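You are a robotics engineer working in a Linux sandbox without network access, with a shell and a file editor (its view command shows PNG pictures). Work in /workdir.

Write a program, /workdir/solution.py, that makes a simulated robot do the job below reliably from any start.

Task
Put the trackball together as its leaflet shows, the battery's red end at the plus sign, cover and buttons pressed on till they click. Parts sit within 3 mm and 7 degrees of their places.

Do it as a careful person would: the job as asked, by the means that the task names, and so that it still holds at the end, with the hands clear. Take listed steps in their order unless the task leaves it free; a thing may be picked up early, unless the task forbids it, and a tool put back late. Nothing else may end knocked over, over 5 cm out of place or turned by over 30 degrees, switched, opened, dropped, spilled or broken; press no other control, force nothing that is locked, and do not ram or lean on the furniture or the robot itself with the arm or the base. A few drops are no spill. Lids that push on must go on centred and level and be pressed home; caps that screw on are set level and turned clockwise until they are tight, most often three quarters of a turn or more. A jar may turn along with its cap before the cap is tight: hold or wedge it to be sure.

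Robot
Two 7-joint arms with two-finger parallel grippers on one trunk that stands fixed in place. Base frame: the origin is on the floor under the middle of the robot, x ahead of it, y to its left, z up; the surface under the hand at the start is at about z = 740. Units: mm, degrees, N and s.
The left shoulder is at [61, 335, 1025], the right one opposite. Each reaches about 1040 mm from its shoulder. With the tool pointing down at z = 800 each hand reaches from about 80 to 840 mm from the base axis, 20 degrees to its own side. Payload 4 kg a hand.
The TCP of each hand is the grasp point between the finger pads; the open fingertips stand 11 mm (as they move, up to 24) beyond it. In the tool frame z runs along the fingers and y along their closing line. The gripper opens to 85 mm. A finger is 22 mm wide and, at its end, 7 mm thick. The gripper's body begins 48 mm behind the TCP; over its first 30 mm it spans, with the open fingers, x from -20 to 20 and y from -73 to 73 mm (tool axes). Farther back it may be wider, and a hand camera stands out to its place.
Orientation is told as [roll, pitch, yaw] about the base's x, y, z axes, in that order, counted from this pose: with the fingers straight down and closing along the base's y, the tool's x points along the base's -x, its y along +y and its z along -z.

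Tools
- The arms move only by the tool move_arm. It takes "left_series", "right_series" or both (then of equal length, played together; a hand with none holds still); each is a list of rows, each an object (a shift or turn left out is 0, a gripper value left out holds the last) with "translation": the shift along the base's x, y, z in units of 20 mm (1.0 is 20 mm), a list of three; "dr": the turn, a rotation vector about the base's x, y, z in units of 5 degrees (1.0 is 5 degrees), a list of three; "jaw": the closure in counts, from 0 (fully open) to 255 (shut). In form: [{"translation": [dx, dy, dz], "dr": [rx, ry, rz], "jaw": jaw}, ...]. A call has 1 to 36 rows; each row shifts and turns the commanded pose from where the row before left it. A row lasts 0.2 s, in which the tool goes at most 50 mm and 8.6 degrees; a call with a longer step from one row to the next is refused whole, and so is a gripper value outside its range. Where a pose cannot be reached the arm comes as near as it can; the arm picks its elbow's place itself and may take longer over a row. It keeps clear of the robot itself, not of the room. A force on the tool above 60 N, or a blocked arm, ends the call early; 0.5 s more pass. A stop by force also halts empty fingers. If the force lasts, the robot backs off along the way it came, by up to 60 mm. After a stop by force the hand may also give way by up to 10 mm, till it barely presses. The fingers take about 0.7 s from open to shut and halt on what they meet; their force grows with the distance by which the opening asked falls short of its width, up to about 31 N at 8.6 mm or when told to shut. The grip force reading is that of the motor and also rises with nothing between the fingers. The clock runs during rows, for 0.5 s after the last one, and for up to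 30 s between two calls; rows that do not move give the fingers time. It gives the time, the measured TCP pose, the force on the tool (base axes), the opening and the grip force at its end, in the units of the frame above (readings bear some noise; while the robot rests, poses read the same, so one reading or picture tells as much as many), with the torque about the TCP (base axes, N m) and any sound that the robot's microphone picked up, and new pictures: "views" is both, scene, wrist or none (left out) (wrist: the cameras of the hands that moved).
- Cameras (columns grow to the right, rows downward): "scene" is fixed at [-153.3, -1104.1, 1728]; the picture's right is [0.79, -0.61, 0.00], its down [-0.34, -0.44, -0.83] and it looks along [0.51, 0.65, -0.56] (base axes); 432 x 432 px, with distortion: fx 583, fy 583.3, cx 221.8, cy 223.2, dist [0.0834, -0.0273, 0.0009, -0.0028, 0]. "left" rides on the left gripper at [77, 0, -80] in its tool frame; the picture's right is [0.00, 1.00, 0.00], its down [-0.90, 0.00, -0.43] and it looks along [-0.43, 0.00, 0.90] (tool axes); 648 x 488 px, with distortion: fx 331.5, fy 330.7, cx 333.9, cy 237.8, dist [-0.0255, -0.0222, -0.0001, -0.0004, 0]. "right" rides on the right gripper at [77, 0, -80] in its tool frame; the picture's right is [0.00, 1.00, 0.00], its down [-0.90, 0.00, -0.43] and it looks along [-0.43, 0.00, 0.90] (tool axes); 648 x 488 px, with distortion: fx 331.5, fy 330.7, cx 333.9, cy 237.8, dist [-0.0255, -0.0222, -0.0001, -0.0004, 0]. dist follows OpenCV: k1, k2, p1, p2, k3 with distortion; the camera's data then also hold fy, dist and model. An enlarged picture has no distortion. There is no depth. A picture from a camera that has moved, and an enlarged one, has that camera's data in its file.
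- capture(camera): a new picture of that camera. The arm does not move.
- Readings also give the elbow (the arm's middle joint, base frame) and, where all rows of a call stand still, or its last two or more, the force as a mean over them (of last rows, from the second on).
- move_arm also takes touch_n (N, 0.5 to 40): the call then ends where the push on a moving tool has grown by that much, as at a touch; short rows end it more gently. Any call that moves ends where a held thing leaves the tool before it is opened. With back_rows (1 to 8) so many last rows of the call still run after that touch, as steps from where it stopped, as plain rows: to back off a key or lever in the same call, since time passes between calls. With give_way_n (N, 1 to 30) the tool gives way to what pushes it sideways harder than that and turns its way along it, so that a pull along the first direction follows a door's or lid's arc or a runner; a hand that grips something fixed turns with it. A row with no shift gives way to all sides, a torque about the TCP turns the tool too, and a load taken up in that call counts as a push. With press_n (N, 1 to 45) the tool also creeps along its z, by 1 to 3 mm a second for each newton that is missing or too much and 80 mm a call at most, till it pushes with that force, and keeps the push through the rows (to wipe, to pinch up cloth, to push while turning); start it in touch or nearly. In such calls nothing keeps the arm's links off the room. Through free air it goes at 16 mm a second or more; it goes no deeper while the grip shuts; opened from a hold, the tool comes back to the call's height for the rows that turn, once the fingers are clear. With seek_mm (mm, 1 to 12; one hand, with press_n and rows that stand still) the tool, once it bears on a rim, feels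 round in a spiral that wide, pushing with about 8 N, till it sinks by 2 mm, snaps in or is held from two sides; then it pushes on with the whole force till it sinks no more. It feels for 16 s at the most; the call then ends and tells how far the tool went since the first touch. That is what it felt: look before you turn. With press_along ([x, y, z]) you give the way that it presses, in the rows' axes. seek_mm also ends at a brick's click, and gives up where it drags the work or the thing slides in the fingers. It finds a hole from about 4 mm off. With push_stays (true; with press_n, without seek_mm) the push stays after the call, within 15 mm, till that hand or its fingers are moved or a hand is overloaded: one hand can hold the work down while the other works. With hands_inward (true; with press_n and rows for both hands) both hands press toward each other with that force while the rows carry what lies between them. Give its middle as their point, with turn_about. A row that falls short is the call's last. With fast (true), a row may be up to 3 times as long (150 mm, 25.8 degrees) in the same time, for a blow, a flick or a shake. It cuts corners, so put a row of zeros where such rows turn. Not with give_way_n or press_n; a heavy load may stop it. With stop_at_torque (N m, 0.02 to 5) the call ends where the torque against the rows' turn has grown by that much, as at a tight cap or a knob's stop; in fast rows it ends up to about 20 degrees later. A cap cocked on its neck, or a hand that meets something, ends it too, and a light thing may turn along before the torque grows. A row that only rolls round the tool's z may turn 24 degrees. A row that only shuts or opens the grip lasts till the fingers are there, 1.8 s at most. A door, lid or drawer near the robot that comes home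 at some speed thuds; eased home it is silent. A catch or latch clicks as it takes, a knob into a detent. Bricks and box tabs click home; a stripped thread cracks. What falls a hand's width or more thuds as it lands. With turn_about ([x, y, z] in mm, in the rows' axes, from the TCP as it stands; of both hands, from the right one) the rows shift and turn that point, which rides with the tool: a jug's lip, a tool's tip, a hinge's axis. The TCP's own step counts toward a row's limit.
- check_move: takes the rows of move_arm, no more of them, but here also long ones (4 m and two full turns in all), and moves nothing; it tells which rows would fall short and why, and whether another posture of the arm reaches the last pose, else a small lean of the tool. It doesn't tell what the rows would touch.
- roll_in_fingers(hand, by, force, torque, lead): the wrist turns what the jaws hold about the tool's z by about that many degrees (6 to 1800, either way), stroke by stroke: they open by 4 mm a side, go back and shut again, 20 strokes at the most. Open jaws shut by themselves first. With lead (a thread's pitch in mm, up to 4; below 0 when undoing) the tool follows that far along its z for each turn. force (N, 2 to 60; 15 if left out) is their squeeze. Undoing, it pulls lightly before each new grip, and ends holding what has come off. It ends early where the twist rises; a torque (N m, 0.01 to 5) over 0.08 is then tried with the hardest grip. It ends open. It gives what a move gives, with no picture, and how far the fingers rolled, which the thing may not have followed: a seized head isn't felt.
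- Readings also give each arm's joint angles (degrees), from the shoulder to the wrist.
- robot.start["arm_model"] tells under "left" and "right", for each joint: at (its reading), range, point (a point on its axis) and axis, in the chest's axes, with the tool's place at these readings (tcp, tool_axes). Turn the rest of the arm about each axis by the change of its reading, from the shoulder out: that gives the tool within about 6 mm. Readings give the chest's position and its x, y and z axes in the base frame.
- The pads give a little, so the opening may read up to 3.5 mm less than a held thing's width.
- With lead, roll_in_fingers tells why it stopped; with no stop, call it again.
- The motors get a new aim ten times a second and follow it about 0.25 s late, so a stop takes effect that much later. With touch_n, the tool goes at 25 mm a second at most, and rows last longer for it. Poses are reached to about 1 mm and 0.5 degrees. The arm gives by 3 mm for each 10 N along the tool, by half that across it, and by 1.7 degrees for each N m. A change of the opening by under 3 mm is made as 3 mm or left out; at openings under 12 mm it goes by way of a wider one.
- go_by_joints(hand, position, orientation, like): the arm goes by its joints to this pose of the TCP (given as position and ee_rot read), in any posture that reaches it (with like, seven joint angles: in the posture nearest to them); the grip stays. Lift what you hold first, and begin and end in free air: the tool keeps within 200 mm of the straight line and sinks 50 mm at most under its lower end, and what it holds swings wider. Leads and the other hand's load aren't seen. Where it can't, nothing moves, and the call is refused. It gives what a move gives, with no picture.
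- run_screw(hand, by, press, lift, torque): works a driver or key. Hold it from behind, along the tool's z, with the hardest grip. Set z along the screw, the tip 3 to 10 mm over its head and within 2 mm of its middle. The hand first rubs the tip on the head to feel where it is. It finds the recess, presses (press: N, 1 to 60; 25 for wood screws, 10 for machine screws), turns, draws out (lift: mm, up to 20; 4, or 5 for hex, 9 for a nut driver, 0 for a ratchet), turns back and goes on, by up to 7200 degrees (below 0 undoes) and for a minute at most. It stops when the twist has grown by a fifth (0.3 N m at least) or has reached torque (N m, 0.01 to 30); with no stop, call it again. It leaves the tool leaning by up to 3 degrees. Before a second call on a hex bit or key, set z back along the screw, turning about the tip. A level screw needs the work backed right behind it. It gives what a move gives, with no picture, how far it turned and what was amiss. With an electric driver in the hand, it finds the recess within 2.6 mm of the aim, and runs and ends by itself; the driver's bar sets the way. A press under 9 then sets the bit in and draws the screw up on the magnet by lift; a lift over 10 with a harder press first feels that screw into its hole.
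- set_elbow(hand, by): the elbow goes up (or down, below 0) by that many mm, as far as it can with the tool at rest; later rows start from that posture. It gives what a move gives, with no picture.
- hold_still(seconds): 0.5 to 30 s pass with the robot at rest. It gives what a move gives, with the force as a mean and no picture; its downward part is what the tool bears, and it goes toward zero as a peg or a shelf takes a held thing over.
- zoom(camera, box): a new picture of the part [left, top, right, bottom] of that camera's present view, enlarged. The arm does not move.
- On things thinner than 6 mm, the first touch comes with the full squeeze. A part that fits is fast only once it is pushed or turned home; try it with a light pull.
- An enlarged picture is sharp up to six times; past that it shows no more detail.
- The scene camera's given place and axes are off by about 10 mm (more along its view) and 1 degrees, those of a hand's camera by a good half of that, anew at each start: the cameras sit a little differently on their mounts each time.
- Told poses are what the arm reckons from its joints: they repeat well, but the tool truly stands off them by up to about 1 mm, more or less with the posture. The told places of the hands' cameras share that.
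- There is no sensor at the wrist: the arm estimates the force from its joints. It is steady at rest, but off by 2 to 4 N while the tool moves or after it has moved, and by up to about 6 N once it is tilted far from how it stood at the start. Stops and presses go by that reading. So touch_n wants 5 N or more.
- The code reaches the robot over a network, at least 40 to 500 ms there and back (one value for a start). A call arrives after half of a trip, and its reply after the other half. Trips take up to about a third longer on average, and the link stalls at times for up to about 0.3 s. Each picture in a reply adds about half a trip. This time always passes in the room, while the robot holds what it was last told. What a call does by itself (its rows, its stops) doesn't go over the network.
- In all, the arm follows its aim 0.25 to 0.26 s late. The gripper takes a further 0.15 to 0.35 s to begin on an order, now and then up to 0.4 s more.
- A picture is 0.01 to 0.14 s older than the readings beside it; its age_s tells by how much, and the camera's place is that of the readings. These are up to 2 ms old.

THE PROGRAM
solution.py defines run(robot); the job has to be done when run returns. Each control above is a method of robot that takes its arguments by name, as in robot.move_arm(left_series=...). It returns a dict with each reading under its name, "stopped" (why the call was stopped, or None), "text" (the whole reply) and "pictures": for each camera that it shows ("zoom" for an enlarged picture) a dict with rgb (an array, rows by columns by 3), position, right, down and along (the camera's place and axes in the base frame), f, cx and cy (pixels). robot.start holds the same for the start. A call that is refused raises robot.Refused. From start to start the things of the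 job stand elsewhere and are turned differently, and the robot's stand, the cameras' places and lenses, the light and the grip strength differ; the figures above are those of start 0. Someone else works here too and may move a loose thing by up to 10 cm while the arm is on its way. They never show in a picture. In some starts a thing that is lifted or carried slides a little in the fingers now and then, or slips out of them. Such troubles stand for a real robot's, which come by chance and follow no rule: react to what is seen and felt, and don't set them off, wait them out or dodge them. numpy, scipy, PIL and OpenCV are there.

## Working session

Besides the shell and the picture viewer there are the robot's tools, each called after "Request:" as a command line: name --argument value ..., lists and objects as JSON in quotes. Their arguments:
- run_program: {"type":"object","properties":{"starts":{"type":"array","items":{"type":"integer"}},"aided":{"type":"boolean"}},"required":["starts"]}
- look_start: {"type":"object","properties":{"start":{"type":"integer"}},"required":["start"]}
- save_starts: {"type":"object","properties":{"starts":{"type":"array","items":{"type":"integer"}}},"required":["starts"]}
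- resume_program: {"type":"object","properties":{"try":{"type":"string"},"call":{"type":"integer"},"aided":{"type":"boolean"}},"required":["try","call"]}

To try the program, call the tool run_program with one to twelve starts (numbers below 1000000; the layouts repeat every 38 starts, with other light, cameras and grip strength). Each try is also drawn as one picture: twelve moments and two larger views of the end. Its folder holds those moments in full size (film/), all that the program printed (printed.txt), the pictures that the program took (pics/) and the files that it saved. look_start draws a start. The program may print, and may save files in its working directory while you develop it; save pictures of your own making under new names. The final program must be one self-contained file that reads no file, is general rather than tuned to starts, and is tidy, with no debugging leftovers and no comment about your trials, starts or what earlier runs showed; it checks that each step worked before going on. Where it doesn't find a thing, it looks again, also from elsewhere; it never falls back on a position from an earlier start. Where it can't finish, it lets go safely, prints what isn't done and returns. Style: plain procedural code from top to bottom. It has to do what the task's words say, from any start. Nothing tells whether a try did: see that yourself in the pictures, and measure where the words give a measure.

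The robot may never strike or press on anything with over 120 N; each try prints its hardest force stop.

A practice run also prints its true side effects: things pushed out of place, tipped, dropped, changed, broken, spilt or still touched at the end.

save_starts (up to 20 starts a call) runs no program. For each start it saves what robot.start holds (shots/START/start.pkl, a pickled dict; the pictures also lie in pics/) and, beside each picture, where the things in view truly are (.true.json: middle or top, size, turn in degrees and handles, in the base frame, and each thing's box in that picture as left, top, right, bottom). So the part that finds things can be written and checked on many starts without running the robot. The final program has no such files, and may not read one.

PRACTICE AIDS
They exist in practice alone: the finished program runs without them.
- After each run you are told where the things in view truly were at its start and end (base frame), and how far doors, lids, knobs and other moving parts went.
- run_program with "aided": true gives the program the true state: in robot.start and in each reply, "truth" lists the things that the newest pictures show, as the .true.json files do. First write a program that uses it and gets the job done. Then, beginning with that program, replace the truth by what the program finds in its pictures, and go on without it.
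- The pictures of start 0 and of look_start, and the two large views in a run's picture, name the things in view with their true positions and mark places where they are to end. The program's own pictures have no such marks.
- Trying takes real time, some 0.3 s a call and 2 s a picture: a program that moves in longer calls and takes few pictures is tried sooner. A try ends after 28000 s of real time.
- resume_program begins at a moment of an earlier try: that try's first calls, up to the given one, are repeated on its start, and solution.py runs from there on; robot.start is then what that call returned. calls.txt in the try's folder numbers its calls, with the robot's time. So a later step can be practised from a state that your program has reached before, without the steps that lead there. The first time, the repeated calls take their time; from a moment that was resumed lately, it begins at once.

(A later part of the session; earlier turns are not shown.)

```bash
cd /workdir/dev && ls -la && wc -l *.py && cat g_job.py
```

```text
total 336
drwxr-xr-x 2 agent agent  4096 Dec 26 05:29 .
drwxr-xr-x 7 agent agent  4096 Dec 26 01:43 ..
-rw-r--r-- 1 agent agent  5447 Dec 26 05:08 a_geom.py
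-rw-r--r-- 1 agent agent  5923 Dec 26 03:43 b_shapes.py
-rw-r--r-- 1 agent agent  9194 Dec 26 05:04 c_see.py
-rw-r--r-- 1 agent agent  6766 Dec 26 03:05 d_move.py
-rw-r--r-- 1 agent agent  3820 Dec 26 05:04 dbg.py
-rw-r--r-- 1 agent agent  1038 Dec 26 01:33 e1.py
-rw-r--r-- 1 agent agent   933 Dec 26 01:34 e2.py
-rw-r--r-- 1 agent agent  1428 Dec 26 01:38 e3.py
-rw-r--r-- 1 agent agent  2473 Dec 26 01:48 e4.py
-rw-r--r-- 1 agent agent  1937 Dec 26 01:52 e5.py
-rw-r--r-- 1 agent agent 14851 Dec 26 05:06 e_find.py
-rw-r--r-- 1 agent agent   273 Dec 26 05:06 ed.py
-rw-r--r-- 1 agent agent 10598 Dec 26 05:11 f_plan.py
-rw-r--r-- 1 agent agent 31139 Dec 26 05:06 g_job.py
-rw-r--r-- 1 agent agent  1695 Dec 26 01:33 lib0.py
-rw-r--r-- 1 agent agent  1207 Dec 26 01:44 m2.py
-rw-r--r-- 1 agent agent   366 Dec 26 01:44 m3.py
-rw-r--r-- 1 agent agent  3580 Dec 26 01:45 m4.py
-rw-r--r-- 1 agent agent  4229 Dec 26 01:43 meas1.py
-rw-r--r-- 1 agent agent   481 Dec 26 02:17 mk.py
-rw-r--r-- 1 agent agent   831 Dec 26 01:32 mos.py
-rwxr-xr-x 1 agent agent   151 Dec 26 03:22 n.sh
-rwxr-xr-x 1 agent agent   401 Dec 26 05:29 n2.sh
-rw-r--r-- 1 agent agent  1554 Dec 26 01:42 ortho.py
-rw-r--r-- 1 agent agent   762 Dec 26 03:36 picks.py
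-rw-r--r-- 1 agent agent  2077 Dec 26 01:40 pts.py
-rw-r--r-- 1 agent agent  1498 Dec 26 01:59 t1.py
-rw-r--r-- 1 agent agent  1432 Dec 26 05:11 t10.py
-rw-r--r-- 1 agent agent   573 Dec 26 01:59 t2.py
-rw-r--r-- 1 agent agent  1070 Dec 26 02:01 t3.py
-rw-r--r-- 1 agent agent   534 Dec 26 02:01 t4.py
-rw-r--r-- 1 agent agent  2754 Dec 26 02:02 t5.py
-rw-r--r-- 1 agent agent  1647 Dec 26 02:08 t6.py
-rw-r--r-- 1 agent agent   755 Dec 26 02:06 t7.py
-rw-r--r-- 1 agent agent   967 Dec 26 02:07 t8.py
-rw-r--r-- 1 agent agent  2727 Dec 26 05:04 t9.py
-rw-r--r-- 1 agent agent   871 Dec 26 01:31 tab.py
-rw-r--r-- 1 agent agent   518 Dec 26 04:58 u1.py
-rw-r--r-- 1 agent agent   529 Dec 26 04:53 u2.py
-rw-r--r-- 1 agent agent  1406 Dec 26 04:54 u3.py
-rw-r--r-- 1 agent agent  2264 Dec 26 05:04 u4.py
-rw-r--r-- 1 agent agent   696 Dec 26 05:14 u5.py
-rw-r--r-- 1 agent agent   246 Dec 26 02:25 v1.py
-rw-r--r-- 1 agent agent   853 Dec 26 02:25 v2.py
-rw-r--r-- 1 agent agent  1845 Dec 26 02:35 v3.py
-rw-r--r-- 1 agent agent  1701 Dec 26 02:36 v4.py
-rw-r--r-- 1 agent agent   853 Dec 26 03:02 v5.py
-rw-r--r-- 1 agent agent   774 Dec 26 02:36 v6.py
-rw-r--r-- 1 agent agent  2195 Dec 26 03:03 v7.py
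-rw-r--r-- 1 agent agent   751 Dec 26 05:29 v8.py
-rw-r--r-- 1 agent agent   517 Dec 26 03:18 w1.py
-rw-r--r-- 1 agent agent   717 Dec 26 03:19 w2.py
-rw-r--r-- 1 agent agent  1492 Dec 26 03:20 w3.py
-rw-r--r-- 1 agent agent  1469 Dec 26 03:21 w4.py
-rw-r--r-- 1 agent agent  1352 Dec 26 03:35 w5.py
-rw-r--r-- 1 agent agent   709 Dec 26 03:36 w6.py
-rw-r--r-- 1 agent agent  1963 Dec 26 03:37 w7.py
-rw-r--r-- 1 agent agent   468 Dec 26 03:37 w8.py
-rw-r--r-- 1 agent agent   527 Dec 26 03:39 w9.py
-rw-r--r-- 1 agent agent  1754 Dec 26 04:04 x_drop.py
-rw-r--r-- 1 agent agent   527 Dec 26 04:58 x_probe.py
-rw-r--r-- 1 agent agent  1302 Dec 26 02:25 x_scan.py
-rw-r--r-- 1 agent agent  3069 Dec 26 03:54 x_slide.py
-rw-r--r-- 1 agent agent  2264 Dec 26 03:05 z_notes.py
   149 a_geom.py
   116 b_shapes.py
   162 c_see.py
   156 d_move.py
    70 dbg.py
    20 e1.py
    20 e2.py
    30 e3.py
    41 e4.py
    31 e5.py
   265 e_find.py
     4 ed.py
   177 f_plan.py
   605 g_job.py
    36 lib0.py
    24 m2.py
     9 m3.py
    47 m4.py
    67 meas1.py
     6 mk.py
    15 mos.py
    27 ortho.py
    13 picks.py
    40 pts.py
    22 t1.py
    24 t10.py
     8 t2.py
    15 t3.py
    11 t4.py
    30 t5.py
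    24 t6.py
    12 t7.py
    11 t8.py
    37 t9.py
    16 tab.py
    11 u1.py
    10 u2.py
    25 u3.py
    32 u4.py
    11 u5.py
     5 v1.py
    15 v2.py
    26 v3.py
    29 v4.py
    17 v5.py
    13 v6.py
    30 v7.py
    10 v8.py
    10 w1.py
    12 w2.py
    22 w3.py
    27 w4.py
    24 w5.py
    10 w6.py
    27 w7.py
     9 w8.py
     9 w9.py
    31 x_drop.py
     8 x_probe.py
    29 x_scan.py
    44 x_slide.py
    35 z_notes.py
  2871 total
# ---------------------------------------------------------------------------
# Looking over the table
# ---------------------------------------------------------------------------

ORDER = ["sensor", "battery", "cup", "cover", "button", "button", "ball"]

# Tool poses for the left hand (x, y, z, yaw, pitch), mirrored for the right: two rounds of looks from different places.
ROUNDS = [[(580, 300, 990, 25, 8), (620, 130, 960, 10, 6), (560, -40, 980, 0, 3)],
          [(500, 360, 960, 30, 0), (480, 160, 950, 15, 0), (470, -30, 950, 0, 0), (640, 60, 930, 20, -8), (690, 240, 950, 10, -5)]]


def parking(hand):
    return tool_at(380, 470 * SIDE[hand], 1050, 55 * SIDE[hand])


def route(job, hand, goal, load, width, but):
    """Tool poses up, across and down to a goal, over everything that is known to stand in the way."""
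    start = tool_pose(job, hand)
    solids = surroundings(job, but) if job["base"] is not None else []
    pieces = hand_shape(round(max(opening(job, hand), width or 0))) + list(load)
    floor = max(start[2, 3], goal[2, 3])
    if not load and norm(start[:2, 3] - goal[:2, 3]) > 110:
        floor = max(floor, TABLE + 135)
    for height in floor + np.arange(0, 200, 12):
        first, last = raised(start, height - start[2, 3]), raised(goal, height - goal[2, 3])
        across = way_round(hand, first, last, job["readings"][hand + "_joint angles"][6], 15.0 if load else 35.0)
        if all(clearance(pieces, drawn_in(hand, tool), solids) > 5 for tool in across[:-1]):
            break
    rise = path_between(start, first, 0, 15.0 if load else 30.0) if height > start[2, 3] + 1 else []
    sink = path_between(last, goal, 0, 15.0 if load else 25.0) if height > goal[2, 3] + 1 else []
    return [drawn_in(hand, tool) for tool in (rise + across + sink)[:-1]] + [goal]


def travel(job, hand, goal, load=(), width=None, but=None):
    """Takes a hand to a pose, with the other one out of its way. Tells whether it arrived."""
    if job["working"] not in (hand, None):
        park(job, job["working"])
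    job["working"] = hand
    for _ in range(3):
        reply = follow(job, hand, route(job, hand, goal, load, width, but), width)
        miss = step_between(tool_pose(job, hand), goal)
        note("  MISS", hand, miss, job["readings"][hand + "_joint angles"]) if norm(miss) > 3 else None
        if reply["stopped"] or norm(miss) < 3:
            return not reply["stopped"]
    return False


def swing_to_parking(job, hand):
    """Brings an arm to its parking place by its joints, the elbow up and the wrist unwound."""
    tool = parking(hand)
    yaw, pitch, roll = angles_of(tool)
    try:
        command(job, "go_by_joints", hand=hand, position=tool[:3, 3].tolist(), orientation=[roll, pitch, yaw],
                like=postures(hand, tool[None])[0][0].tolist())
    except job["robot"].Refused:
        note("  go_by_joints refused", hand)
        travel(job, hand, tool)


def park(job, hand):
    job["working"] = hand
    if not travel(job, hand, parking(hand), width=85):
        tool = tool_pose(job, hand)
        travel(job, hand, drawn_in(hand, shift(-60, 0, 1020 - tool[2, 3]) @ tool))
        swing_to_parking(job, hand)
    job["working"] = None


def look_round(job, hand, stations):
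    views = []
    for x, y, z, yaw, pitch in stations:
        travel(job, hand, tool_at(x, y * SIDE[hand], z, yaw * SIDE[hand], pitch), width=85)
        views.append(look(job, hand))
    return views


def look_from_sides(job, hand, point, count):
    """Pictures of a point from several sides, beginning with the side that the camera is on."""
    side = SIDE[hand]
    azimuth = math.degrees(math.atan2(point[1] - 330 * side, point[0] - 60))
    stations = []
    for yaw in (30, 90, 150, 210):
        tools = [aimed_at(point, 215, azimuth + side * yaw, pitch) for pitch in (0, -10, 10, -20, 20, -30)]
        stations += [tool for tool in tools if strain(hand, [tool])[0] < 0.9
                     and clearance(hand_shape(85), tool, surroundings(job), 20) > 15][:1]
    views = []
    while stations and len(views) < count:
        rolls = postures(hand, np.array(stations))[0][:, 6]
        if travel(job, hand, stations.pop(abs(rolls - job["readings"][hand + "_joint angles"][6]).argmin()), width=85):
            views.append(look(job, hand))
    return views


def look_at_base(job, hand, count):
    return look_from_sides(job, hand, raised(job["base"], 16)[:3, 3], count)


def pad_terms(views):
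    """The terms by which the finger pads in pictures tell how their camera sits, given by the first six parameters."""
    return [(view, pads, lambda params: (nudge(CAMERA_ON_TOOL, params[:6]), shift()), links)
            for view in views for pads, links in [visible_pads(round(view["width"], 1))]]


def calibrate(job, hand, views):
    """Finds how a camera sits on its hand, from the pads and several looks at the base. Tells whether they agree."""
    views, fits = views + look_at_base(job, hand, 4), []
    for rest in RESTS["base"]:
        def base_at(params, base=job["base"] @ rest):
            return nudge(base, np.r_[params[6:8], 0, 0, 0, params[8]])

        terms = [(view, SHAPES["base"], lambda params, tool=view["tool"]: (tool @ nudge(CAMERA_ON_TOOL, params[:6]), base_at(params)),
                  placed(finger_shape(85), view["tool"])) for view in views]
        params, counts = fit(terms + pad_terms(views), np.r_[job["mounts"][hand], 0, 0, 0], [5, 5, 5, 1, 1, 1, 5, 5, 3],
                             [8, 6, 4, 4, 2, 2, 1, 1, 1])
        fits.append((params[:6], base_at(params), counts[:len(views)]))
    mount, base, counts = max(fits, key=lambda result: result[2][:, 1].sum())
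    shares = [on_edge / points for points, on_edge in counts if points > 80]
    note("calibrate", hand, mount, shares, [result[2][:, 1].sum() for result in fits])
    agreed = len(shares) >= 2 and np.median(shares) > 0.65
    if agreed:
        job["mounts"][hand], job["base"] = mount, base
        job["calibrated"].add(hand)
    return agreed


def missing(job):
    """The kinds of the parts that are still to be fitted, in the leaflet's order."""
    kinds = list(ORDER)
    for kind, _ in job["fitted"]:
        kinds.remove(kind)
    return kinds


def survey(job, thorough):
    """Looks over the table with both hands and notes where things are. Tells whether it found the base."""
    views = look_from_sides(job, job["working"], job["lost at"], 3) if job["lost at"] is not None else []
    for hand in sorted(SIDE, key=lambda hand: hand != job["working"]):
        own = look_round(job, hand, ROUNDS[0] + ROUNDS[1] * thorough)
        if hand not in job["calibrated"]:
            job["mounts"][hand] = fit(pad_terms(own), np.zeros(6), [5, 5, 8, 0.3, 0.3, 0.3], [14, 12, 8, 5, 5])[0]
        views += own
    job["leaflets"] = find_leaflet(job, views) or job["leaflets"]
    base = find_base(job, views)
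    if base is None or not (job["leaflets"] or thorough):
        return False
    job["base"], job["loose"], job["lost at"] = base, [], None
    for hand in sorted(set(SIDE) - job["calibrated"], key=lambda hand: hand != job["working"]):
        if not calibrate(job, hand, [view for view in views if view["hand"] == hand]):
            return False
    if thorough:
        views += look_at_base(job, job["working"], 3)
    if not measure_base(job, views):
        return False
    for kind in dict.fromkeys(missing(job)):
        job["loose"] += [{"kind": kind, "pose": pose} for pose in find_parts(job, kind, missing(job).count(kind), views)]
    if job["work area"] is None:
        borne = [*apply(job["base"], layers((rounded(110, 118), 0))), *(part["pose"][:3, 3] for part in job["loose"])]
        job["work area"] = cv2.convexHull(np.float32(borne)[:, :2].copy())
    job["room"], job["headroom"] = map_clutter(job, views)
    note_state(job)
    return True


def measure_base(job, views, load=()):
    """Measures the base again, near where it was. Tells whether it is there."""
    others = list(load) + [piece for kind, pose in job["fitted"] for piece in placed(SHAPES[kind], job["base"] @ pose)]
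    others += [piece for part in job["loose"] if not load for piece in placed(SHAPES[part["kind"]], part["pose"])]
    unmoved = refine(job, SHAPES["base"], job["base"], views, [0.7, 0.7, 0.3, 0.1, 0.1, 0.5], [1.5, 1, 1], others)
    rough = refine(job, SHAPES["base"], job["base"], views, [3, 3, 0.3, 0.1, 0.1, 2], [6, 4], others)[0]
    moved = refine(job, SHAPES["base"], rough, views, [2, 2, 0.3, 0.1, 0.1, 1], [2, 1, 1], others)
    pose, share, count = moved if moved[1] > unmoved[1] + 0.1 else unmoved
    note("  base", step_between(job["base"], pose), share, count, "other", step_between(job["base"], moved[0])[:2], moved[1], unmoved[1])
    if share < 0.55 or count < 25:
        return False
    job["base"] = shift(*pose[:2, 3], TABLE) @ turn(z=heading(pose))
    return True


def measure_part(job, kind, pose, views, others):
    """A part's pose near the given one, and the share of its outline that bears it out."""
    pose = refine(job, SHAPES[kind], pose, views, [4, 4, 2, 3, 3, 6], [7, 5, 3], others)[0]
    pose, share, count = refine(job, SHAPES[kind], pose, views, [3, 3, 3, 5, 5, 4], [2.5, 2, 1.5, 1.5], others)
    return plain(kind, pose), share if count >= 15 else 0.0


def track(job, part, views):
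    """Measures a loose part again; it is taken to rest level where that fits as well. Tells whether it is there."""
    kind, others = part["kind"], surroundings(job, part)
    pose, share = measure_part(job, kind, part["pose"], views, others)
    level, level_share, _ = refine(job, SHAPES[kind], settled(kind, pose, 4.5), views, [2, 2, 0.01, 0.01, 0.01, 2], [2, 1.5, 1.5], others)
    note("  track", kind, len(views), step_between(part["pose"], pose), share, step_between(pose, level), level_share)
    if share > 0.5:
        part["pose"] = plain(kind, level) if level_share > share - 0.2 else pose
    return share > 0.5


# ---------------------------------------------------------------------------
# Taking a part and letting it go
# ---------------------------------------------------------------------------


def backed_off(tool, by):
    """The pose from which the fingers come down on either side of a part, this much higher."""
    closing = tool[:3, 1]
    way = np.array([0, 0, 1]) - closing * closing[2]
    return shift(*(way * by / way[2])) @ tool


def side_view(job, hand, hover, width):
    """A pose near the hovering one, from which the camera sees the same place at another angle."""
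    solids = surroundings(job)
    for x, y in [(-60, 0), (-35, 50), (-35, -50), (0, 60), (0, -60), (35, 45), (35, -45), (60, 0)]:
        tool = shift(*(turn(z=angles_of(hover)[0] + 180)[:3, :3] @ [x, y, 30])) @ hover
< truncated lines 345-446 >
...iew["tool"][2, :3]
    if share > 0.45 and norm(step_between(held, pose)[:3]) > 0.7:
        plan["held"] = pose
    return share > 0.45


def carry(job, plan, pose):
    """Carries the held part to a pose. Tells whether it got there with it."""
    load = placed(SHAPES[plan["part"]["kind"]], plan["held"])
    return travel(job, plan["hand"], pose @ inverse(plan["held"]), load, but=plan["part"]) and holding(job, plan)


def held_pose(job, plan):
    return tool_pose(job, plan["hand"]) @ plan["held"]


def shift_held(job, plan, point, stride=25.0, **options):
    """Shifts the held part to a point without turning it."""
    tool = shift(*(point - held_pose(job, plan)[:3, 3])) @ tool_pose(job, plan["hand"])
    return move_to(job, plan["hand"], tool, stride, **options)


def lower(job, plan, point):
    """Lowers the held part toward a point till it touches, and takes the push off again."""
    if not shift_held(job, plan, point, 5.0, touch_n=7)["stopped"]:
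        shortfall = held_pose(job, plan)[2, 3] - point[2]
        if shortfall > 1.5:
            shift_held(job, plan, held_pose(job, plan)[:3, 3] + [0, 0, shortfall])


def let_go(job, plan):
    """Opens the fingers a little and draws them up."""
    hand = plan["hand"]
    plan["part"]["pose"] = plain(plan["part"]["kind"], held_pose(job, plan))
    set_fingers(job, hand, opening(job, hand) + 5)
    move_to(job, hand, backed_off(tool_pose(job, hand), 40), 10.0)


def set_down(job, plan, goals):
    """Sets the held part down at the handiest of the goals. Tells whether it still had it to set down."""
    hand, part = plan["hand"], plan["part"]
    tools = np.array(goals) @ inverse(plan["held"])
    costs = stance_costs(hand, raised(tools, 3), plan["width"]) + np.linalg.norm(tools[:, :3, 3] - tool_pose(job, hand)[:3, 3], axis=1) / 200
    goal = goals[best_stance(job, raised(tools, 3), costs, plan["width"], surroundings(job, part))[1]]
    note("  set down", goal[:3, 3])
    if carry(job, plan, raised(goal, 35)) and measure_held(job, plan):
        carry(job, plan, raised(goal, 12))
    if holding(job, plan):
        lower(job, plan, np.r_[held_pose(job, plan)[:2, 3], goal[2, 3] - 10])
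    if not holding(job, plan):
        return False
    let_go(job, plan)
    return True


def put_back(job, plan):
    """Sets the held part down where it came from, or else on a free spot."""
    part = plan["part"]
    spots = [shift(*spot) @ turn(z=angle) @ WAYSIDE_RESTS[part["kind"]][0] for spot in free_spots(job, part, 3) for angle in range(0, 360, 30)]
    return set_down(job, plan, [plan["start"]] * (not (spots and on_base(job, plan["start"]))) + spots)


# ---------------------------------------------------------------------------
# Fitting a part
# ---------------------------------------------------------------------------

ENTRY = {"sensor": 12, "battery": 17, "cup": 9, "cover": 17, "button": 9, "ball": 16}  # this high, a part is clear of its seat
ENTERED = {"sensor": 5.5, "battery": 5, "cup": 5, "cover": 8, "button": 6.8, "ball": 16}  # lower than this, it is on its way in
PRESS_AT = {"cover": 24, "button": 22}  # the parts that click, and the height of their tops
HIDDEN_BY = {"sensor": "cup", "battery": "cover", "cup": "ball"}
# Where to feel for the seat, along and across the part.
FEELERS = [(0, 0), (0, 0.9), (0, -0.9), (-1.6, 0), (1.6, 0), (0, -1.8), (0, 1.8), (1.6, 1.2), (-1.6, 1.2), (-1.6, -1.2), (1.6, -1.2),
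           (3.2, 0), (-3.2, 0), (0, 2.8), (0, -2.8)]


def free_seats(job, kind):
    return [job["base"] @ seat for seat in SEATS[kind]
            if not any(other == kind and norm(seat[:3, 3] - pose[:3, 3]) < 9 for other, pose in job["fitted"])]


def misfit(kind, pose, seat):
    """How far a part is from a seat, in mm and in degrees."""
    spin = min((step_between(plain(kind, same), pose)[3:] for same in same_poses(kind, [seat])), key=norm)
    return norm(middle_of(kind, pose) - middle_of(kind, seat)), norm(spin[:2] if SYMMETRY[kind] > 2 else spin)


def seat_under(job, part, distance, angle):
    """The free seat that a loose part is within this distance and angle of, or None."""
    for seat in free_seats(job, part["kind"]):
        if np.all(np.array(misfit(part["kind"], part["pose"], seat)) < [distance, angle]):
            return seat
    return None


def least_fall(job, plan, tool):
    """How far above its seat the part has to be let go for the fingers to stay clear; None if that is too far."""
    solids, most = surroundings(job, plan["part"]), MAY_FALL.get(plan["part"]["kind"], 0.0)
    if stance_costs(plan["hand"], raised(tool, most + 1.5)[None], plan["width"])[0] == np.inf:
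        return None
    for fall, gap in [(fall, 1.0) for fall in np.arange(0, most + 0.6, 0.5 if most else 1.0)] + [(most + 1.0 if most else 0.0, -1.5)]:
        if clearance(hand_shape(min(plan["width"] + 5, 85)), raised(tool, fall), solids) > gap:
            return fall
    return None


def line_up(job, plan, seat):
    """Brings the held part to just above its seat, measuring part and base on the way. Tells whether all is well."""
    kind, hand = plan["part"]["kind"], plan["hand"]
    for height in (max(ENTRY[kind] + 10, TABLE + 40 - lowest(SHAPES[kind], plan["goal"])), ENTRY[kind] + 3):
        if not (carry(job, plan, raised(job["base"] @ seat, height)) and measure_held(job, plan)):
            return False
        view = look(job, hand)
        job["sure"] = measure_base(job, [view], placed(SHAPES[kind], view["tool"] @ plan["held"]))
        if not job["sure"] or least_fall(job, plan, job["base"] @ seat @ inverse(plan["held"])) is None:
            return False
    return True


def insert(job, plan):
    """Lowers the held part into its seat, feeling around where it lands on a rim. Tells whether it went in."""
    kind, clicks = plan["part"]["kind"], job["clicks"]
    seat = inverse(job["base"]) @ plan["goal"]
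    for feelers in (FEELERS[:3], FEELERS):
        if not line_up(job, plan, seat):
            return False
        goal, height = job["base"] @ seat, ENTRY[kind] - 2
        fall = least_fall(job, plan, goal @ inverse(plan["held"]))
        if norm(step_between(held_pose(job, plan), goal)[3:]) > 0.9:
            move_to(job, plan["hand"], raised(goal, ENTRY[kind] + 3) @ inverse(plan["held"]))
        for along, across in feelers:
            point = apply(goal, [along, across, 0])
            shift_held(job, plan, point + [0, 0, height + 2.5])
            note("    above", inverse(goal)[:3, :3] @ step_between(goal, held_pose(job, plan))[:3], step_between(goal, held_pose(job, plan))[3:])
            lower(job, plan, point + [0, 0, fall or -4])
            height = held_pose(job, plan)[2, 3] - goal[2, 3]
            note("  lowered", (along, across), inverse(goal)[:3, :3] @ step_between(goal, held_pose(job, plan))[:3], "fall", fall, job["readings"][plan["hand"] + "_ft_force"])
            if not holding(job, plan):
                return False
            if height < max(ENTERED[kind], fall + 1.3) or job["clicks"] > clicks:
                return True
    return False


def pressing_pose(job, hand, part, along):
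    """The tool pose at which the shut fingertips meet a part's top, this far along it from the middle."""
    point = apply(part["pose"], [along, 0, PRESS_AT[part["kind"]]])
    tools = np.array([shift(*point) @ turn(z=heading(part["pose"]) + yaw) @ shift(11 * np.sign(lean)) @ turn(y=lean) @ DOWN
                      @ shift(11 * np.sign(lean), 0, -fingertip(0)) for yaw in (0, 90, 180, 270) for lean in (0, 8, -8, 16, -16, 24, -24)])
    costs = stance_costs(hand, tools, 0) + [norm(step_between(tool_pose(job, hand), tool)[3:]) / 300 for tool in tools]
    cost, best = best_stance(job, tools, costs, 0, surroundings(job, part))
    return tools[best] if cost < np.inf else None


def press(job, hand, tool, limit):
    """Presses straight down from a pose till a click is heard or the force has reached the limit, and eases off again."""
    clicks, idle = job["clicks"], np.array(job["readings"][hand + "_ft_force"], float)
    gone, force = np.zeros(3), np.zeros(3)
    while job["clicks"] == clicks and force[2] < limit and gone[2] > -48:
        step = np.r_[np.sign(force[:2]) * np.maximum(abs(force[:2]) - 2.5, 0) / 4, -4.0 if force[2] < limit - 12 else -2.5]
        reply = command(job, "move_arm", **{hand + "_series": [{"translation": (step / 20).tolist()}, {}]})
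        gone, force = gone + step, reply[hand + "_ft_force"] - idle
        note("    press", force, step_between(tool, tool_pose(job, hand))[:3])
        if reply["stopped"]:
            break
    command(job, "move_arm", **{hand + "_series": [{"translation": ((-gone + [0, 0, 15]) / 80).tolist()}] * 4})
    return job["clicks"] > clicks


def click_in(job, part):
    """Presses a part that lies in its seat till it clicks: in the middle, then toward its ends. Gives the number of presses."""
    presses = 0
    for along, limit in ((0, 33), (12, 36), (-12, 36), (0, 42)):
        for hand in sorted(SIDE, key=lambda hand: hand != job["working"]):
            tool = None if part.get("clicked") else pressing_pose(job, hand, part, along)
            if tool is not None and travel(job, hand, raised(tool, 20), width=0):
                set_fingers(job, hand, 0)
                move_to(job, hand, raised(tool, 3), 10.0, touch_n=8)
                part["clicked"], presses = press(job, hand, tool, limit), presses + 1
                break
    return presses


def check_fitted(job, views):
    """Strikes from the list those fitted parts that lie open and are no longer in their seats. Tells whether all are."""
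    kinds = [kind for kind, _ in job["fitted"] if kind in HIDDEN_BY]
    covered = [kind for kind, _ in job["fitted"]] + [part["kind"] for part in job["loose"] if on_base(job, part["pose"])]
    for kind in kinds:
        if HIDDEN_BY[kind] not in covered:
            seat, rest = job["base"] @ SEATS[kind][0], [entry for entry in job["fitted"] if entry[0] != kind]
            pose, share = measure_part(job, kind, seat, views, surroundings(dict(job, fitted=rest)))
            note("  still", kind, share, misfit(kind, pose, seat))
            if share > 0.6 and np.any(np.array(misfit(kind, pose, seat)) > [3.5, 8.0]) or 0 < share < 0.3:
                job["fitted"] = rest
                return False
    return True


def inspect(job, part):
    """Measures the base and a part on it, and sees that the fitted parts are still in place. Tells whether all is as thought."""
    views = look_at_base(job, job["working"] or "left", 2)
    job["sure"] = measure_base(job, views)
    if job["sure"]:
        pose, share = measure_part(job, part["kind"], part["pose"], views, surroundings(job, part))
        note("  inspect", part["kind"], share, [misfit(part["kind"], pose, job["base"] @ seat) for seat in SEATS[part["kind"]]], truth_of(job, part["kind"], pose))
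        part["pose"], job["sure"] = pose, share > 0.5 and check_fitted(job, views)
    if not job["sure"]:
        job["lost at"] = middle_of(part["kind"], part["pose"])
    return job["sure"]


def finish(job, part):
    """Checks a part that has been let go in its seat, presses it home if it clicks, and notes it as fitted."""
    kind, part["checked"] = part["kind"], True
    if not inspect(job, part):
        return
    if kind in PRESS_AT and not part.get("clicked"):
        if seat_under(job, part, 6.0, 14.0) is None:
            return
        presses = click_in(job, part)
        if not inspect(job, part) or not (part.get("clicked") or presses == 4):
            return
    seat = seat_under(job, part, *((6.0, 14.0) if part.get("clicked") or kind == "ball" else (2.6, 7.0)))
    if seat is not None:
        job["loose"] = [other for other in job["loose"] if other is not part]
        job["fitted"].append((kind, inverse(job["base"]) @ seat))


def plan_for(job, kind):
    """The best way to bring a part of a kind to its seat, or else toward it; None if there is none."""
    parts, seats = [part for part in job["loose"] if part["kind"] == kind], free_seats(job, kind)
    plans = [plan for plan in (plan_move(job, part, seats) for part in parts) if plan]
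    if all(plan["cost"] > 15 for plan in plans):
        plans += [plan for plan in (plan_detour(job, part, seats) for part in parts) if plan]
    return min(plans, key=lambda plan: plan["cost"], default=None)


def move_part(job, plan):
    """Takes a part and brings it to its seat or its wayside spot; where that fails, it is set down again."""
    if not pick(job, plan):
        return
    clicks, part = job["clicks"], plan["part"]
    if not plan["detour"] and insert(job, plan):
        let_go(job, plan)
        part["clicked"] = job["clicks"] > clicks
        finish(job, part)
    elif not (holding(job, plan) and (set_down(job, plan, [plan["goal"]]) if plan["detour"] else put_back(job, plan))):
        job["sure"], job["lost at"] = False, np.r_[held_pose(job, plan)[:2, 3], TABLE + 12]


def advance(job, kind):
    """One attempt at fitting a part of a kind. Tells whether there was anything to try."""
    for part in job["loose"]:
        if part["kind"] == kind and not part.get("checked") and seat_under(job, part, 5.0, 12.0) is not None:
            finish(job, part)
            return True
    plan = plan_for(job, kind)
    note("PLAN", kind, *([plan["hand"], plan["width"], angles_of(plan["start"] @ plan["grip"]), angles_of(plan["goal"] @ plan["grip"]), inverse(plan["grip"])[:3, 3], plan["cost"], plan["detour"]] if plan else []))
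    if plan is not None:
        move_part(job, plan)
    return plan is not None


def new_job(robot):
    """All that is known and kept track of while the job is done."""
    job = {"robot": robot, "readings": dict(robot.start), "working": None, "clicks": 0,
           "calibrated": set(), "mounts": {hand: np.zeros(6) for hand in SIDE}, "offsets": {hand: np.zeros(6) for hand in SIDE},
           "base": None, "leaflets": [], "loose": [], "fitted": [], "work area": None,
           "sure": False, "lost at": None, "failed grips": []}
    job["biases"] = {hand: make_view(robot.start["pictures"][hand], hand, 0)["tool"][:3, 3] - read_tool(job, hand)[:3, 3]
                     for hand in SIDE}
    return job


def run(robot):
    job = new_job(robot)
    for hand in SIDE:
        swing_to_parking(job, hand)
    fruitless = 0
    for _ in range(40):
        if not missing(job) or fruitless == 4:
            break
        fitted, surveyed = len(job["fitted"]), not job["sure"]
        job["sure"] = job["sure"] or survey(job, fruitless > 0)
        if job["sure"] and advance(job, missing(job)[0]):
            fruitless = 0
        else:
            job["sure"], fruitless = False, fruitless + surveyed
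        note("SETBACK", missing(job)[:1]) if len(job["fitted"]) <= fitted else None
    if job["working"]:
        park(job, job["working"])
    print("Not fitted: " + ", ".join(missing(job)) if missing(job) else "The trackball is assembled.")
```

```bash
cd /workdir/dev && cat f_plan.py
```

```text
# ---------------------------------------------------------------------------
# Choosing how to take a part
# ---------------------------------------------------------------------------

# Where a part can be pinched: the point between the pads, the turn from the part's y to their closing line, the width,
# how far the tips may reach past the point (best first), and the cost of choosing this pinch.
ACROSS, ALONG, THROUGH = [(0, 0, 0), (0, 0, 180)], [(0, 0, 90), (0, 0, -90)], [(90, 0, 0), (-90, 0, 0)]
PINCHES = {"sensor": [((0, 0, 6), ACROSS[:1], 24, (4.7, 3.0, 2.0), 0), ((0, 0, 7), ALONG[:1], 18, (3.5,), 2),
                      ((0, 0, 1), ALONG[:1], 44, (6.0, 3.0), 3), ((0, 0, 5), THROUGH, 10, (5.0,), 4)],
           "battery": [*[((x, 0, 0), ACROSS, 14, (5.7, 4.0, 2.3), abs(x) / 10) for x in (0, 5, -5)],
                       ((0, 0, 0), ALONG, 50, (4.0,), 2)],
           "cup": [((0, 0, 9), ACROSS[:1], 52, (5.0, 3.0), 0), ((0, 0, 8), THROUGH, 16, (2.0,), 4)],
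           "cover": [*[((x, 0, 20), ACROSS[:1], 38, (9.0, 5.0), abs(x) / 12) for x in (0, 14, -14)],
                     ((0, 0, 20), ALONG[:1], 78, (9.0, 5.0), 2), ((0, 0, 7), ALONG[:1], 73, (3.0,), 3),
                     ((0, 0, 12), THROUGH, 24, (2.0,), 4)],
           "button": [*[((x, 0, 16), ACROSS[:1], 20, (4.5, 2.5, 1.0), abs(x) / 10) for x in (0, 12, -12)],
                      ((0, 0, 16), ALONG[:1], 52, (5.0, 3.0), 3), ((0, 0, 12), ALONG[:1], 52, (3.0,), 5),
                      ((0, 0, 11), THROUGH, 22, (6.0,), 4)],
           "ball": [((0, 0, 0), ACROSS[:1], 44, (10.0, 6.0), 0)]}
# How a part may be let go on the way to its seat, the handiest first.
WAYSIDE_RESTS = {"sensor": [shift(z=8), shift(z=2) @ ON_SIDE["sensor"], UPSIDE_DOWN["sensor"]], "battery": [shift(z=7)],
                 "cup": [shift(), ON_SIDE["cup"], UPSIDE_DOWN["cup"]], "cover": [shift(), ON_SIDE["cover"], UPSIDE_DOWN["cover"]],
                 "button": [shift(), shift(z=3) @ ON_SIDE["button"], UPSIDE_DOWN["button"]], "ball": [shift(z=22)]}
MAY_FALL = {"sensor": 4.0, "button": 4.5, "ball": 7.0}  # how far above its seat a part may be let go
HOVER = 46.0


@functools.lru_cache(maxsize=None)
def grips_of(kind):
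    """All grips of a kind of part: the tool's poses in the part's frame, their widths and their costs."""
    leans, points, grips = [0, 5, 10, 15, 20, *range(27, 180, 7)], cloud_of(SHAPES[kind]), []
    for point, spins, width, bites, cost in PINCHES[kind]:
        for spin, lean, aside, bite in itertools.product(spins, {*leans, *(-lean for lean in leans)}, (0, 3, -3, 6, -6), bites):
            tips = shift(*point) @ turn(*spin) @ turn(y=lean) @ DOWN @ shift(aside, 0, bite)
            x, y, z = apply(inverse(tips), points).T
            if not np.any((abs(x) < 12) & (abs(y) > width / 2 + 1) & (z < 1)):
                grips.append((tips @ shift(z=-fingertip(width)), width, cost + 2 * (bites[0] - bite) / bites[0] + (aside / 8) ** 2))
    return tuple(np.array(column) for column in zip(*grips))


def same_poses(kind, poses):
    return np.array([pose @ turn(z=360 * k / SYMMETRY[kind]) for pose in poses for k in range(SYMMETRY[kind])])


def depth_outside(points, piece, reach):
    """Roughly the least distance of the points from a solid, or the reach if it is more."""
    low, high = piece["corners"].min(axis=0) - reach, piece["corners"].max(axis=0) + reach
    near = points[np.all((points > low) & (points < high), axis=1)]
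    return (near @ piece["planes"][:, :3].T + piece["planes"][:, 3]).max(axis=1).min(initial=reach)


def cloud_of(pieces):
    return np.vstack([np.vstack([piece["edges"][:, :3], piece["corners"]]) for piece in solids_of(pieces)])


def clearance(pieces, tool, solids, reach=8.0):
    """The gap between a shape that rides on the tool and the solids around it."""
    points = apply(tool, cloud_of(pieces))
    low, high = points.min(axis=0) - reach, points.max(axis=0) + reach
    near = [piece for piece in solids if np.all(piece["corners"].max(axis=0) > low) and np.all(piece["corners"].min(axis=0) < high)]
    corners = apply(inverse(tool), np.vstack([np.zeros((0, 3))] + [piece["corners"] for piece in near]))
    return min([depth_outside(points, piece, reach) for piece in near]
               + [depth_outside(corners, piece, reach) for piece in solids_of(pieces)])


def stance_costs(hand, tools, widths):
    """How awkward each tool pose is for an arm; endless where it is out of reach or too near the table."""
    flat = tools.reshape(-1, 4, 4)
    costs = np.full(len(flat), np.inf)
    widths = np.broadcast_to(widths, tools.shape[:-2]).ravel()
    for width in np.unique(widths):
        rows = np.flatnonzero((widths == width) & (flat[:, 2, 2] < -0.45))
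        corners = np.vstack([piece["corners"] for piece in hand_shape(width)])
        heights = flat[rows, 2, :3] @ corners.T + flat[rows, 2, 3:] - TABLE
        low = (heights - np.where(corners[:, 2] < -40, 6.0, 0.0)).min(axis=1)
        effort = np.maximum(strain(hand, flat[rows]), strain(hand, raised(flat[rows], HOVER)))
        lean = np.degrees(np.arccos(np.minimum(-flat[rows, 2, 2], 1)))
        cost = 1.2 * effort ** 2 + (lean / 22) ** 2
        costs[rows] = np.where((effort < 1) & (low > 1.0), cost, np.inf)
    return costs.reshape(tools.shape[:-2])


def crowding(job, tool, width, solids):
    """The cost of the fingers' nearness to other things at a tool pose; endless where they would touch."""
    gap = min(clearance(hand_shape(min(width + 5, 85)), tool, solids, 5.0), clearance(finger_shape(width)[:2], tool, solids, 5.0))
    if gap < 0.3:
        return np.inf
    fingers = apply(tool, cloud_of(finger_shape(min(width + 8, 85))))
    fingers = fingers[fingers[:, 2] < TABLE + 38]
    body = apply(tool, cloud_of(hand_shape(width)[4:]))
    body = body[body[:, 2] < TABLE + 45]
    return (2.5 * ((5 - gap) / 5) ** 2 + 5 * np.sum(room_at(job["room"], fingers) < 2) / max(len(fingers), 50)
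            + 4 * min(np.sum(room_at(job["headroom"], body) < 7), 3))


def best_stance(job, tools, costs, width, solids):
    """The cheapest of the tool poses, as (cost, index)."""
    best = (np.inf, 0)
    for k in np.argsort(costs):
        if costs[k] >= best[0]:
            break
        best = min(best, (costs[k] + crowding(job, tools[k], width, solids), k))
    return best


def on_base(job, pose):
    return bool(np.all(abs((inverse(job["base"]) @ pose)[:2, 3]) < 75))


def plan_move(job, part, goals, onward=0.0):
    """The best hand and grip to bring a loose part to one of the goals, which may each add an onward cost; or None."""
    kind, seated = part["kind"], on_base(job, goals[0])
    grips, widths, grip_costs = grips_of(kind)
    starts, ends = same_poses(kind, [part["pose"]]), same_poses(kind, goals)
    onward = np.repeat(np.broadcast_to(onward, len(goals)), SYMMETRY[kind])
    picks, places = starts[None] @ grips[:, None], raised(ends, MAY_FALL.get(kind, 0.0) * seated)[None] @ grips[:, None]
    solids = surroundings(job, part)
    options = []
    for hand in SIDE:
        pick_costs, place_costs = stance_costs(hand, picks, widths[:, None]), np.full(places.shape[:2], np.inf)
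        usable = np.isfinite(pick_costs).any(axis=1)
        place_costs[usable] = stance_costs(hand, places[usable], widths[usable, None]) + onward
        place_costs[seated & (places[..., 2, 0] < -0.57)] = np.inf  # the camera would hang too low to see the seat
        for failed_hand, failed in job["failed grips"]:
            alike = (np.linalg.norm(picks[..., :3, 3] - failed[:3, 3], axis=-1) < 8) & (abs(picks[..., :3, 1] @ failed[:3, 1]) > 0.95)
            pick_costs += alike * (1.0 + (hand == failed_hand) + 2 * (picks[..., :3, 0] @ failed[:3, 0] > 0.9))
        least = grip_costs + pick_costs.min(axis=1) + place_costs.min(axis=1)
        options += [(least[g], hand, g, pick_costs[g], place_costs[g]) for g in np.flatnonzero(np.isfinite(least))]
    best = None
    for tried, (least, hand, g, pick_costs, place_costs) in enumerate(sorted(options, key=lambda option: option[0])):
        if best and (least > best["cost"] or tried > 400):
            break
        pick_cost, start = best_stance(job, picks[g], pick_costs, widths[g], solids)
        if pick_cost < np.inf:
            place_cost, end = best_stance(job, places[g], place_costs, widths[g], solids)
            cost = grip_costs[g] + pick_cost + place_cost
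            if cost < (best["cost"] if best else np.inf):
                best = {"cost": cost, "part": part, "hand": hand, "grip": grips[g], "width": widths[g],
                        "start": starts[start], "goal": ends[end], "detour": not seated}
    return best


def free_spots(job, part, count):
    """Places on the table where a part can be set down and taken again, handiest first."""
    spots = np.array([[x, y, TABLE] for x in range(360, 800, 8) for y in range(-400, 450, 8)
                      if cv2.pointPolygonTest(job["work area"], (x, y), False) > 0], float)
    room = room_at(job["room"], spots)
    for piece in surroundings(job, part):
        outline = cv2.convexHull(piece["corners"][:, :2].astype(np.float32))
        room = np.minimum(room, [-cv2.pointPolygonTest(outline, spot[:2], True) for spot in spots])
    need = np.linalg.norm(cloud_of(SHAPES[part["kind"]])[:, :2], axis=1).max() + 8
    stretch = np.hypot(spots[:, 0] - 60, abs(spots[:, 1]) + 330)
    merit = np.minimum(room, need + 25) - 0.4 * np.maximum(stretch - 690, 0)
    chosen = []
    for k in np.argsort(-merit):
        if room[k] > need and len(chosen) < count and all(norm(spots[k] - other) > 60 for other in chosen):
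            chosen.append(spots[k])
    return chosen


def plan_detour(job, part, seats):
    """The first of the moves by way of free spots, and turning the part up if need be, that end at a seat; or None."""
    goals, onward, best = [], [], None
    spots = free_spots(job, part, 3)
    for rest in WAYSIDE_RESTS[part["kind"]]:
        handier = len(goals)
        for pose in [shift(*spot) @ turn(z=angle) @ rest for spot in spots for angle in range(0, 360, 45)]:
            there = dict(part, pose=pose)
            later = dict(job, loose=[there if other is part else other for other in job["loose"]])
            plan = plan_move(later, there, seats) or handier and plan_move(later, there, goals[:handier], onward[:handier])
            if plan:
                goals.append(pose)
                onward.append(plan["cost"] + 3)
        best = plan_move(job, part, goals, onward) if goals else None
        if best and best["cost"] < min(onward) + 12:
            break
    return best
```

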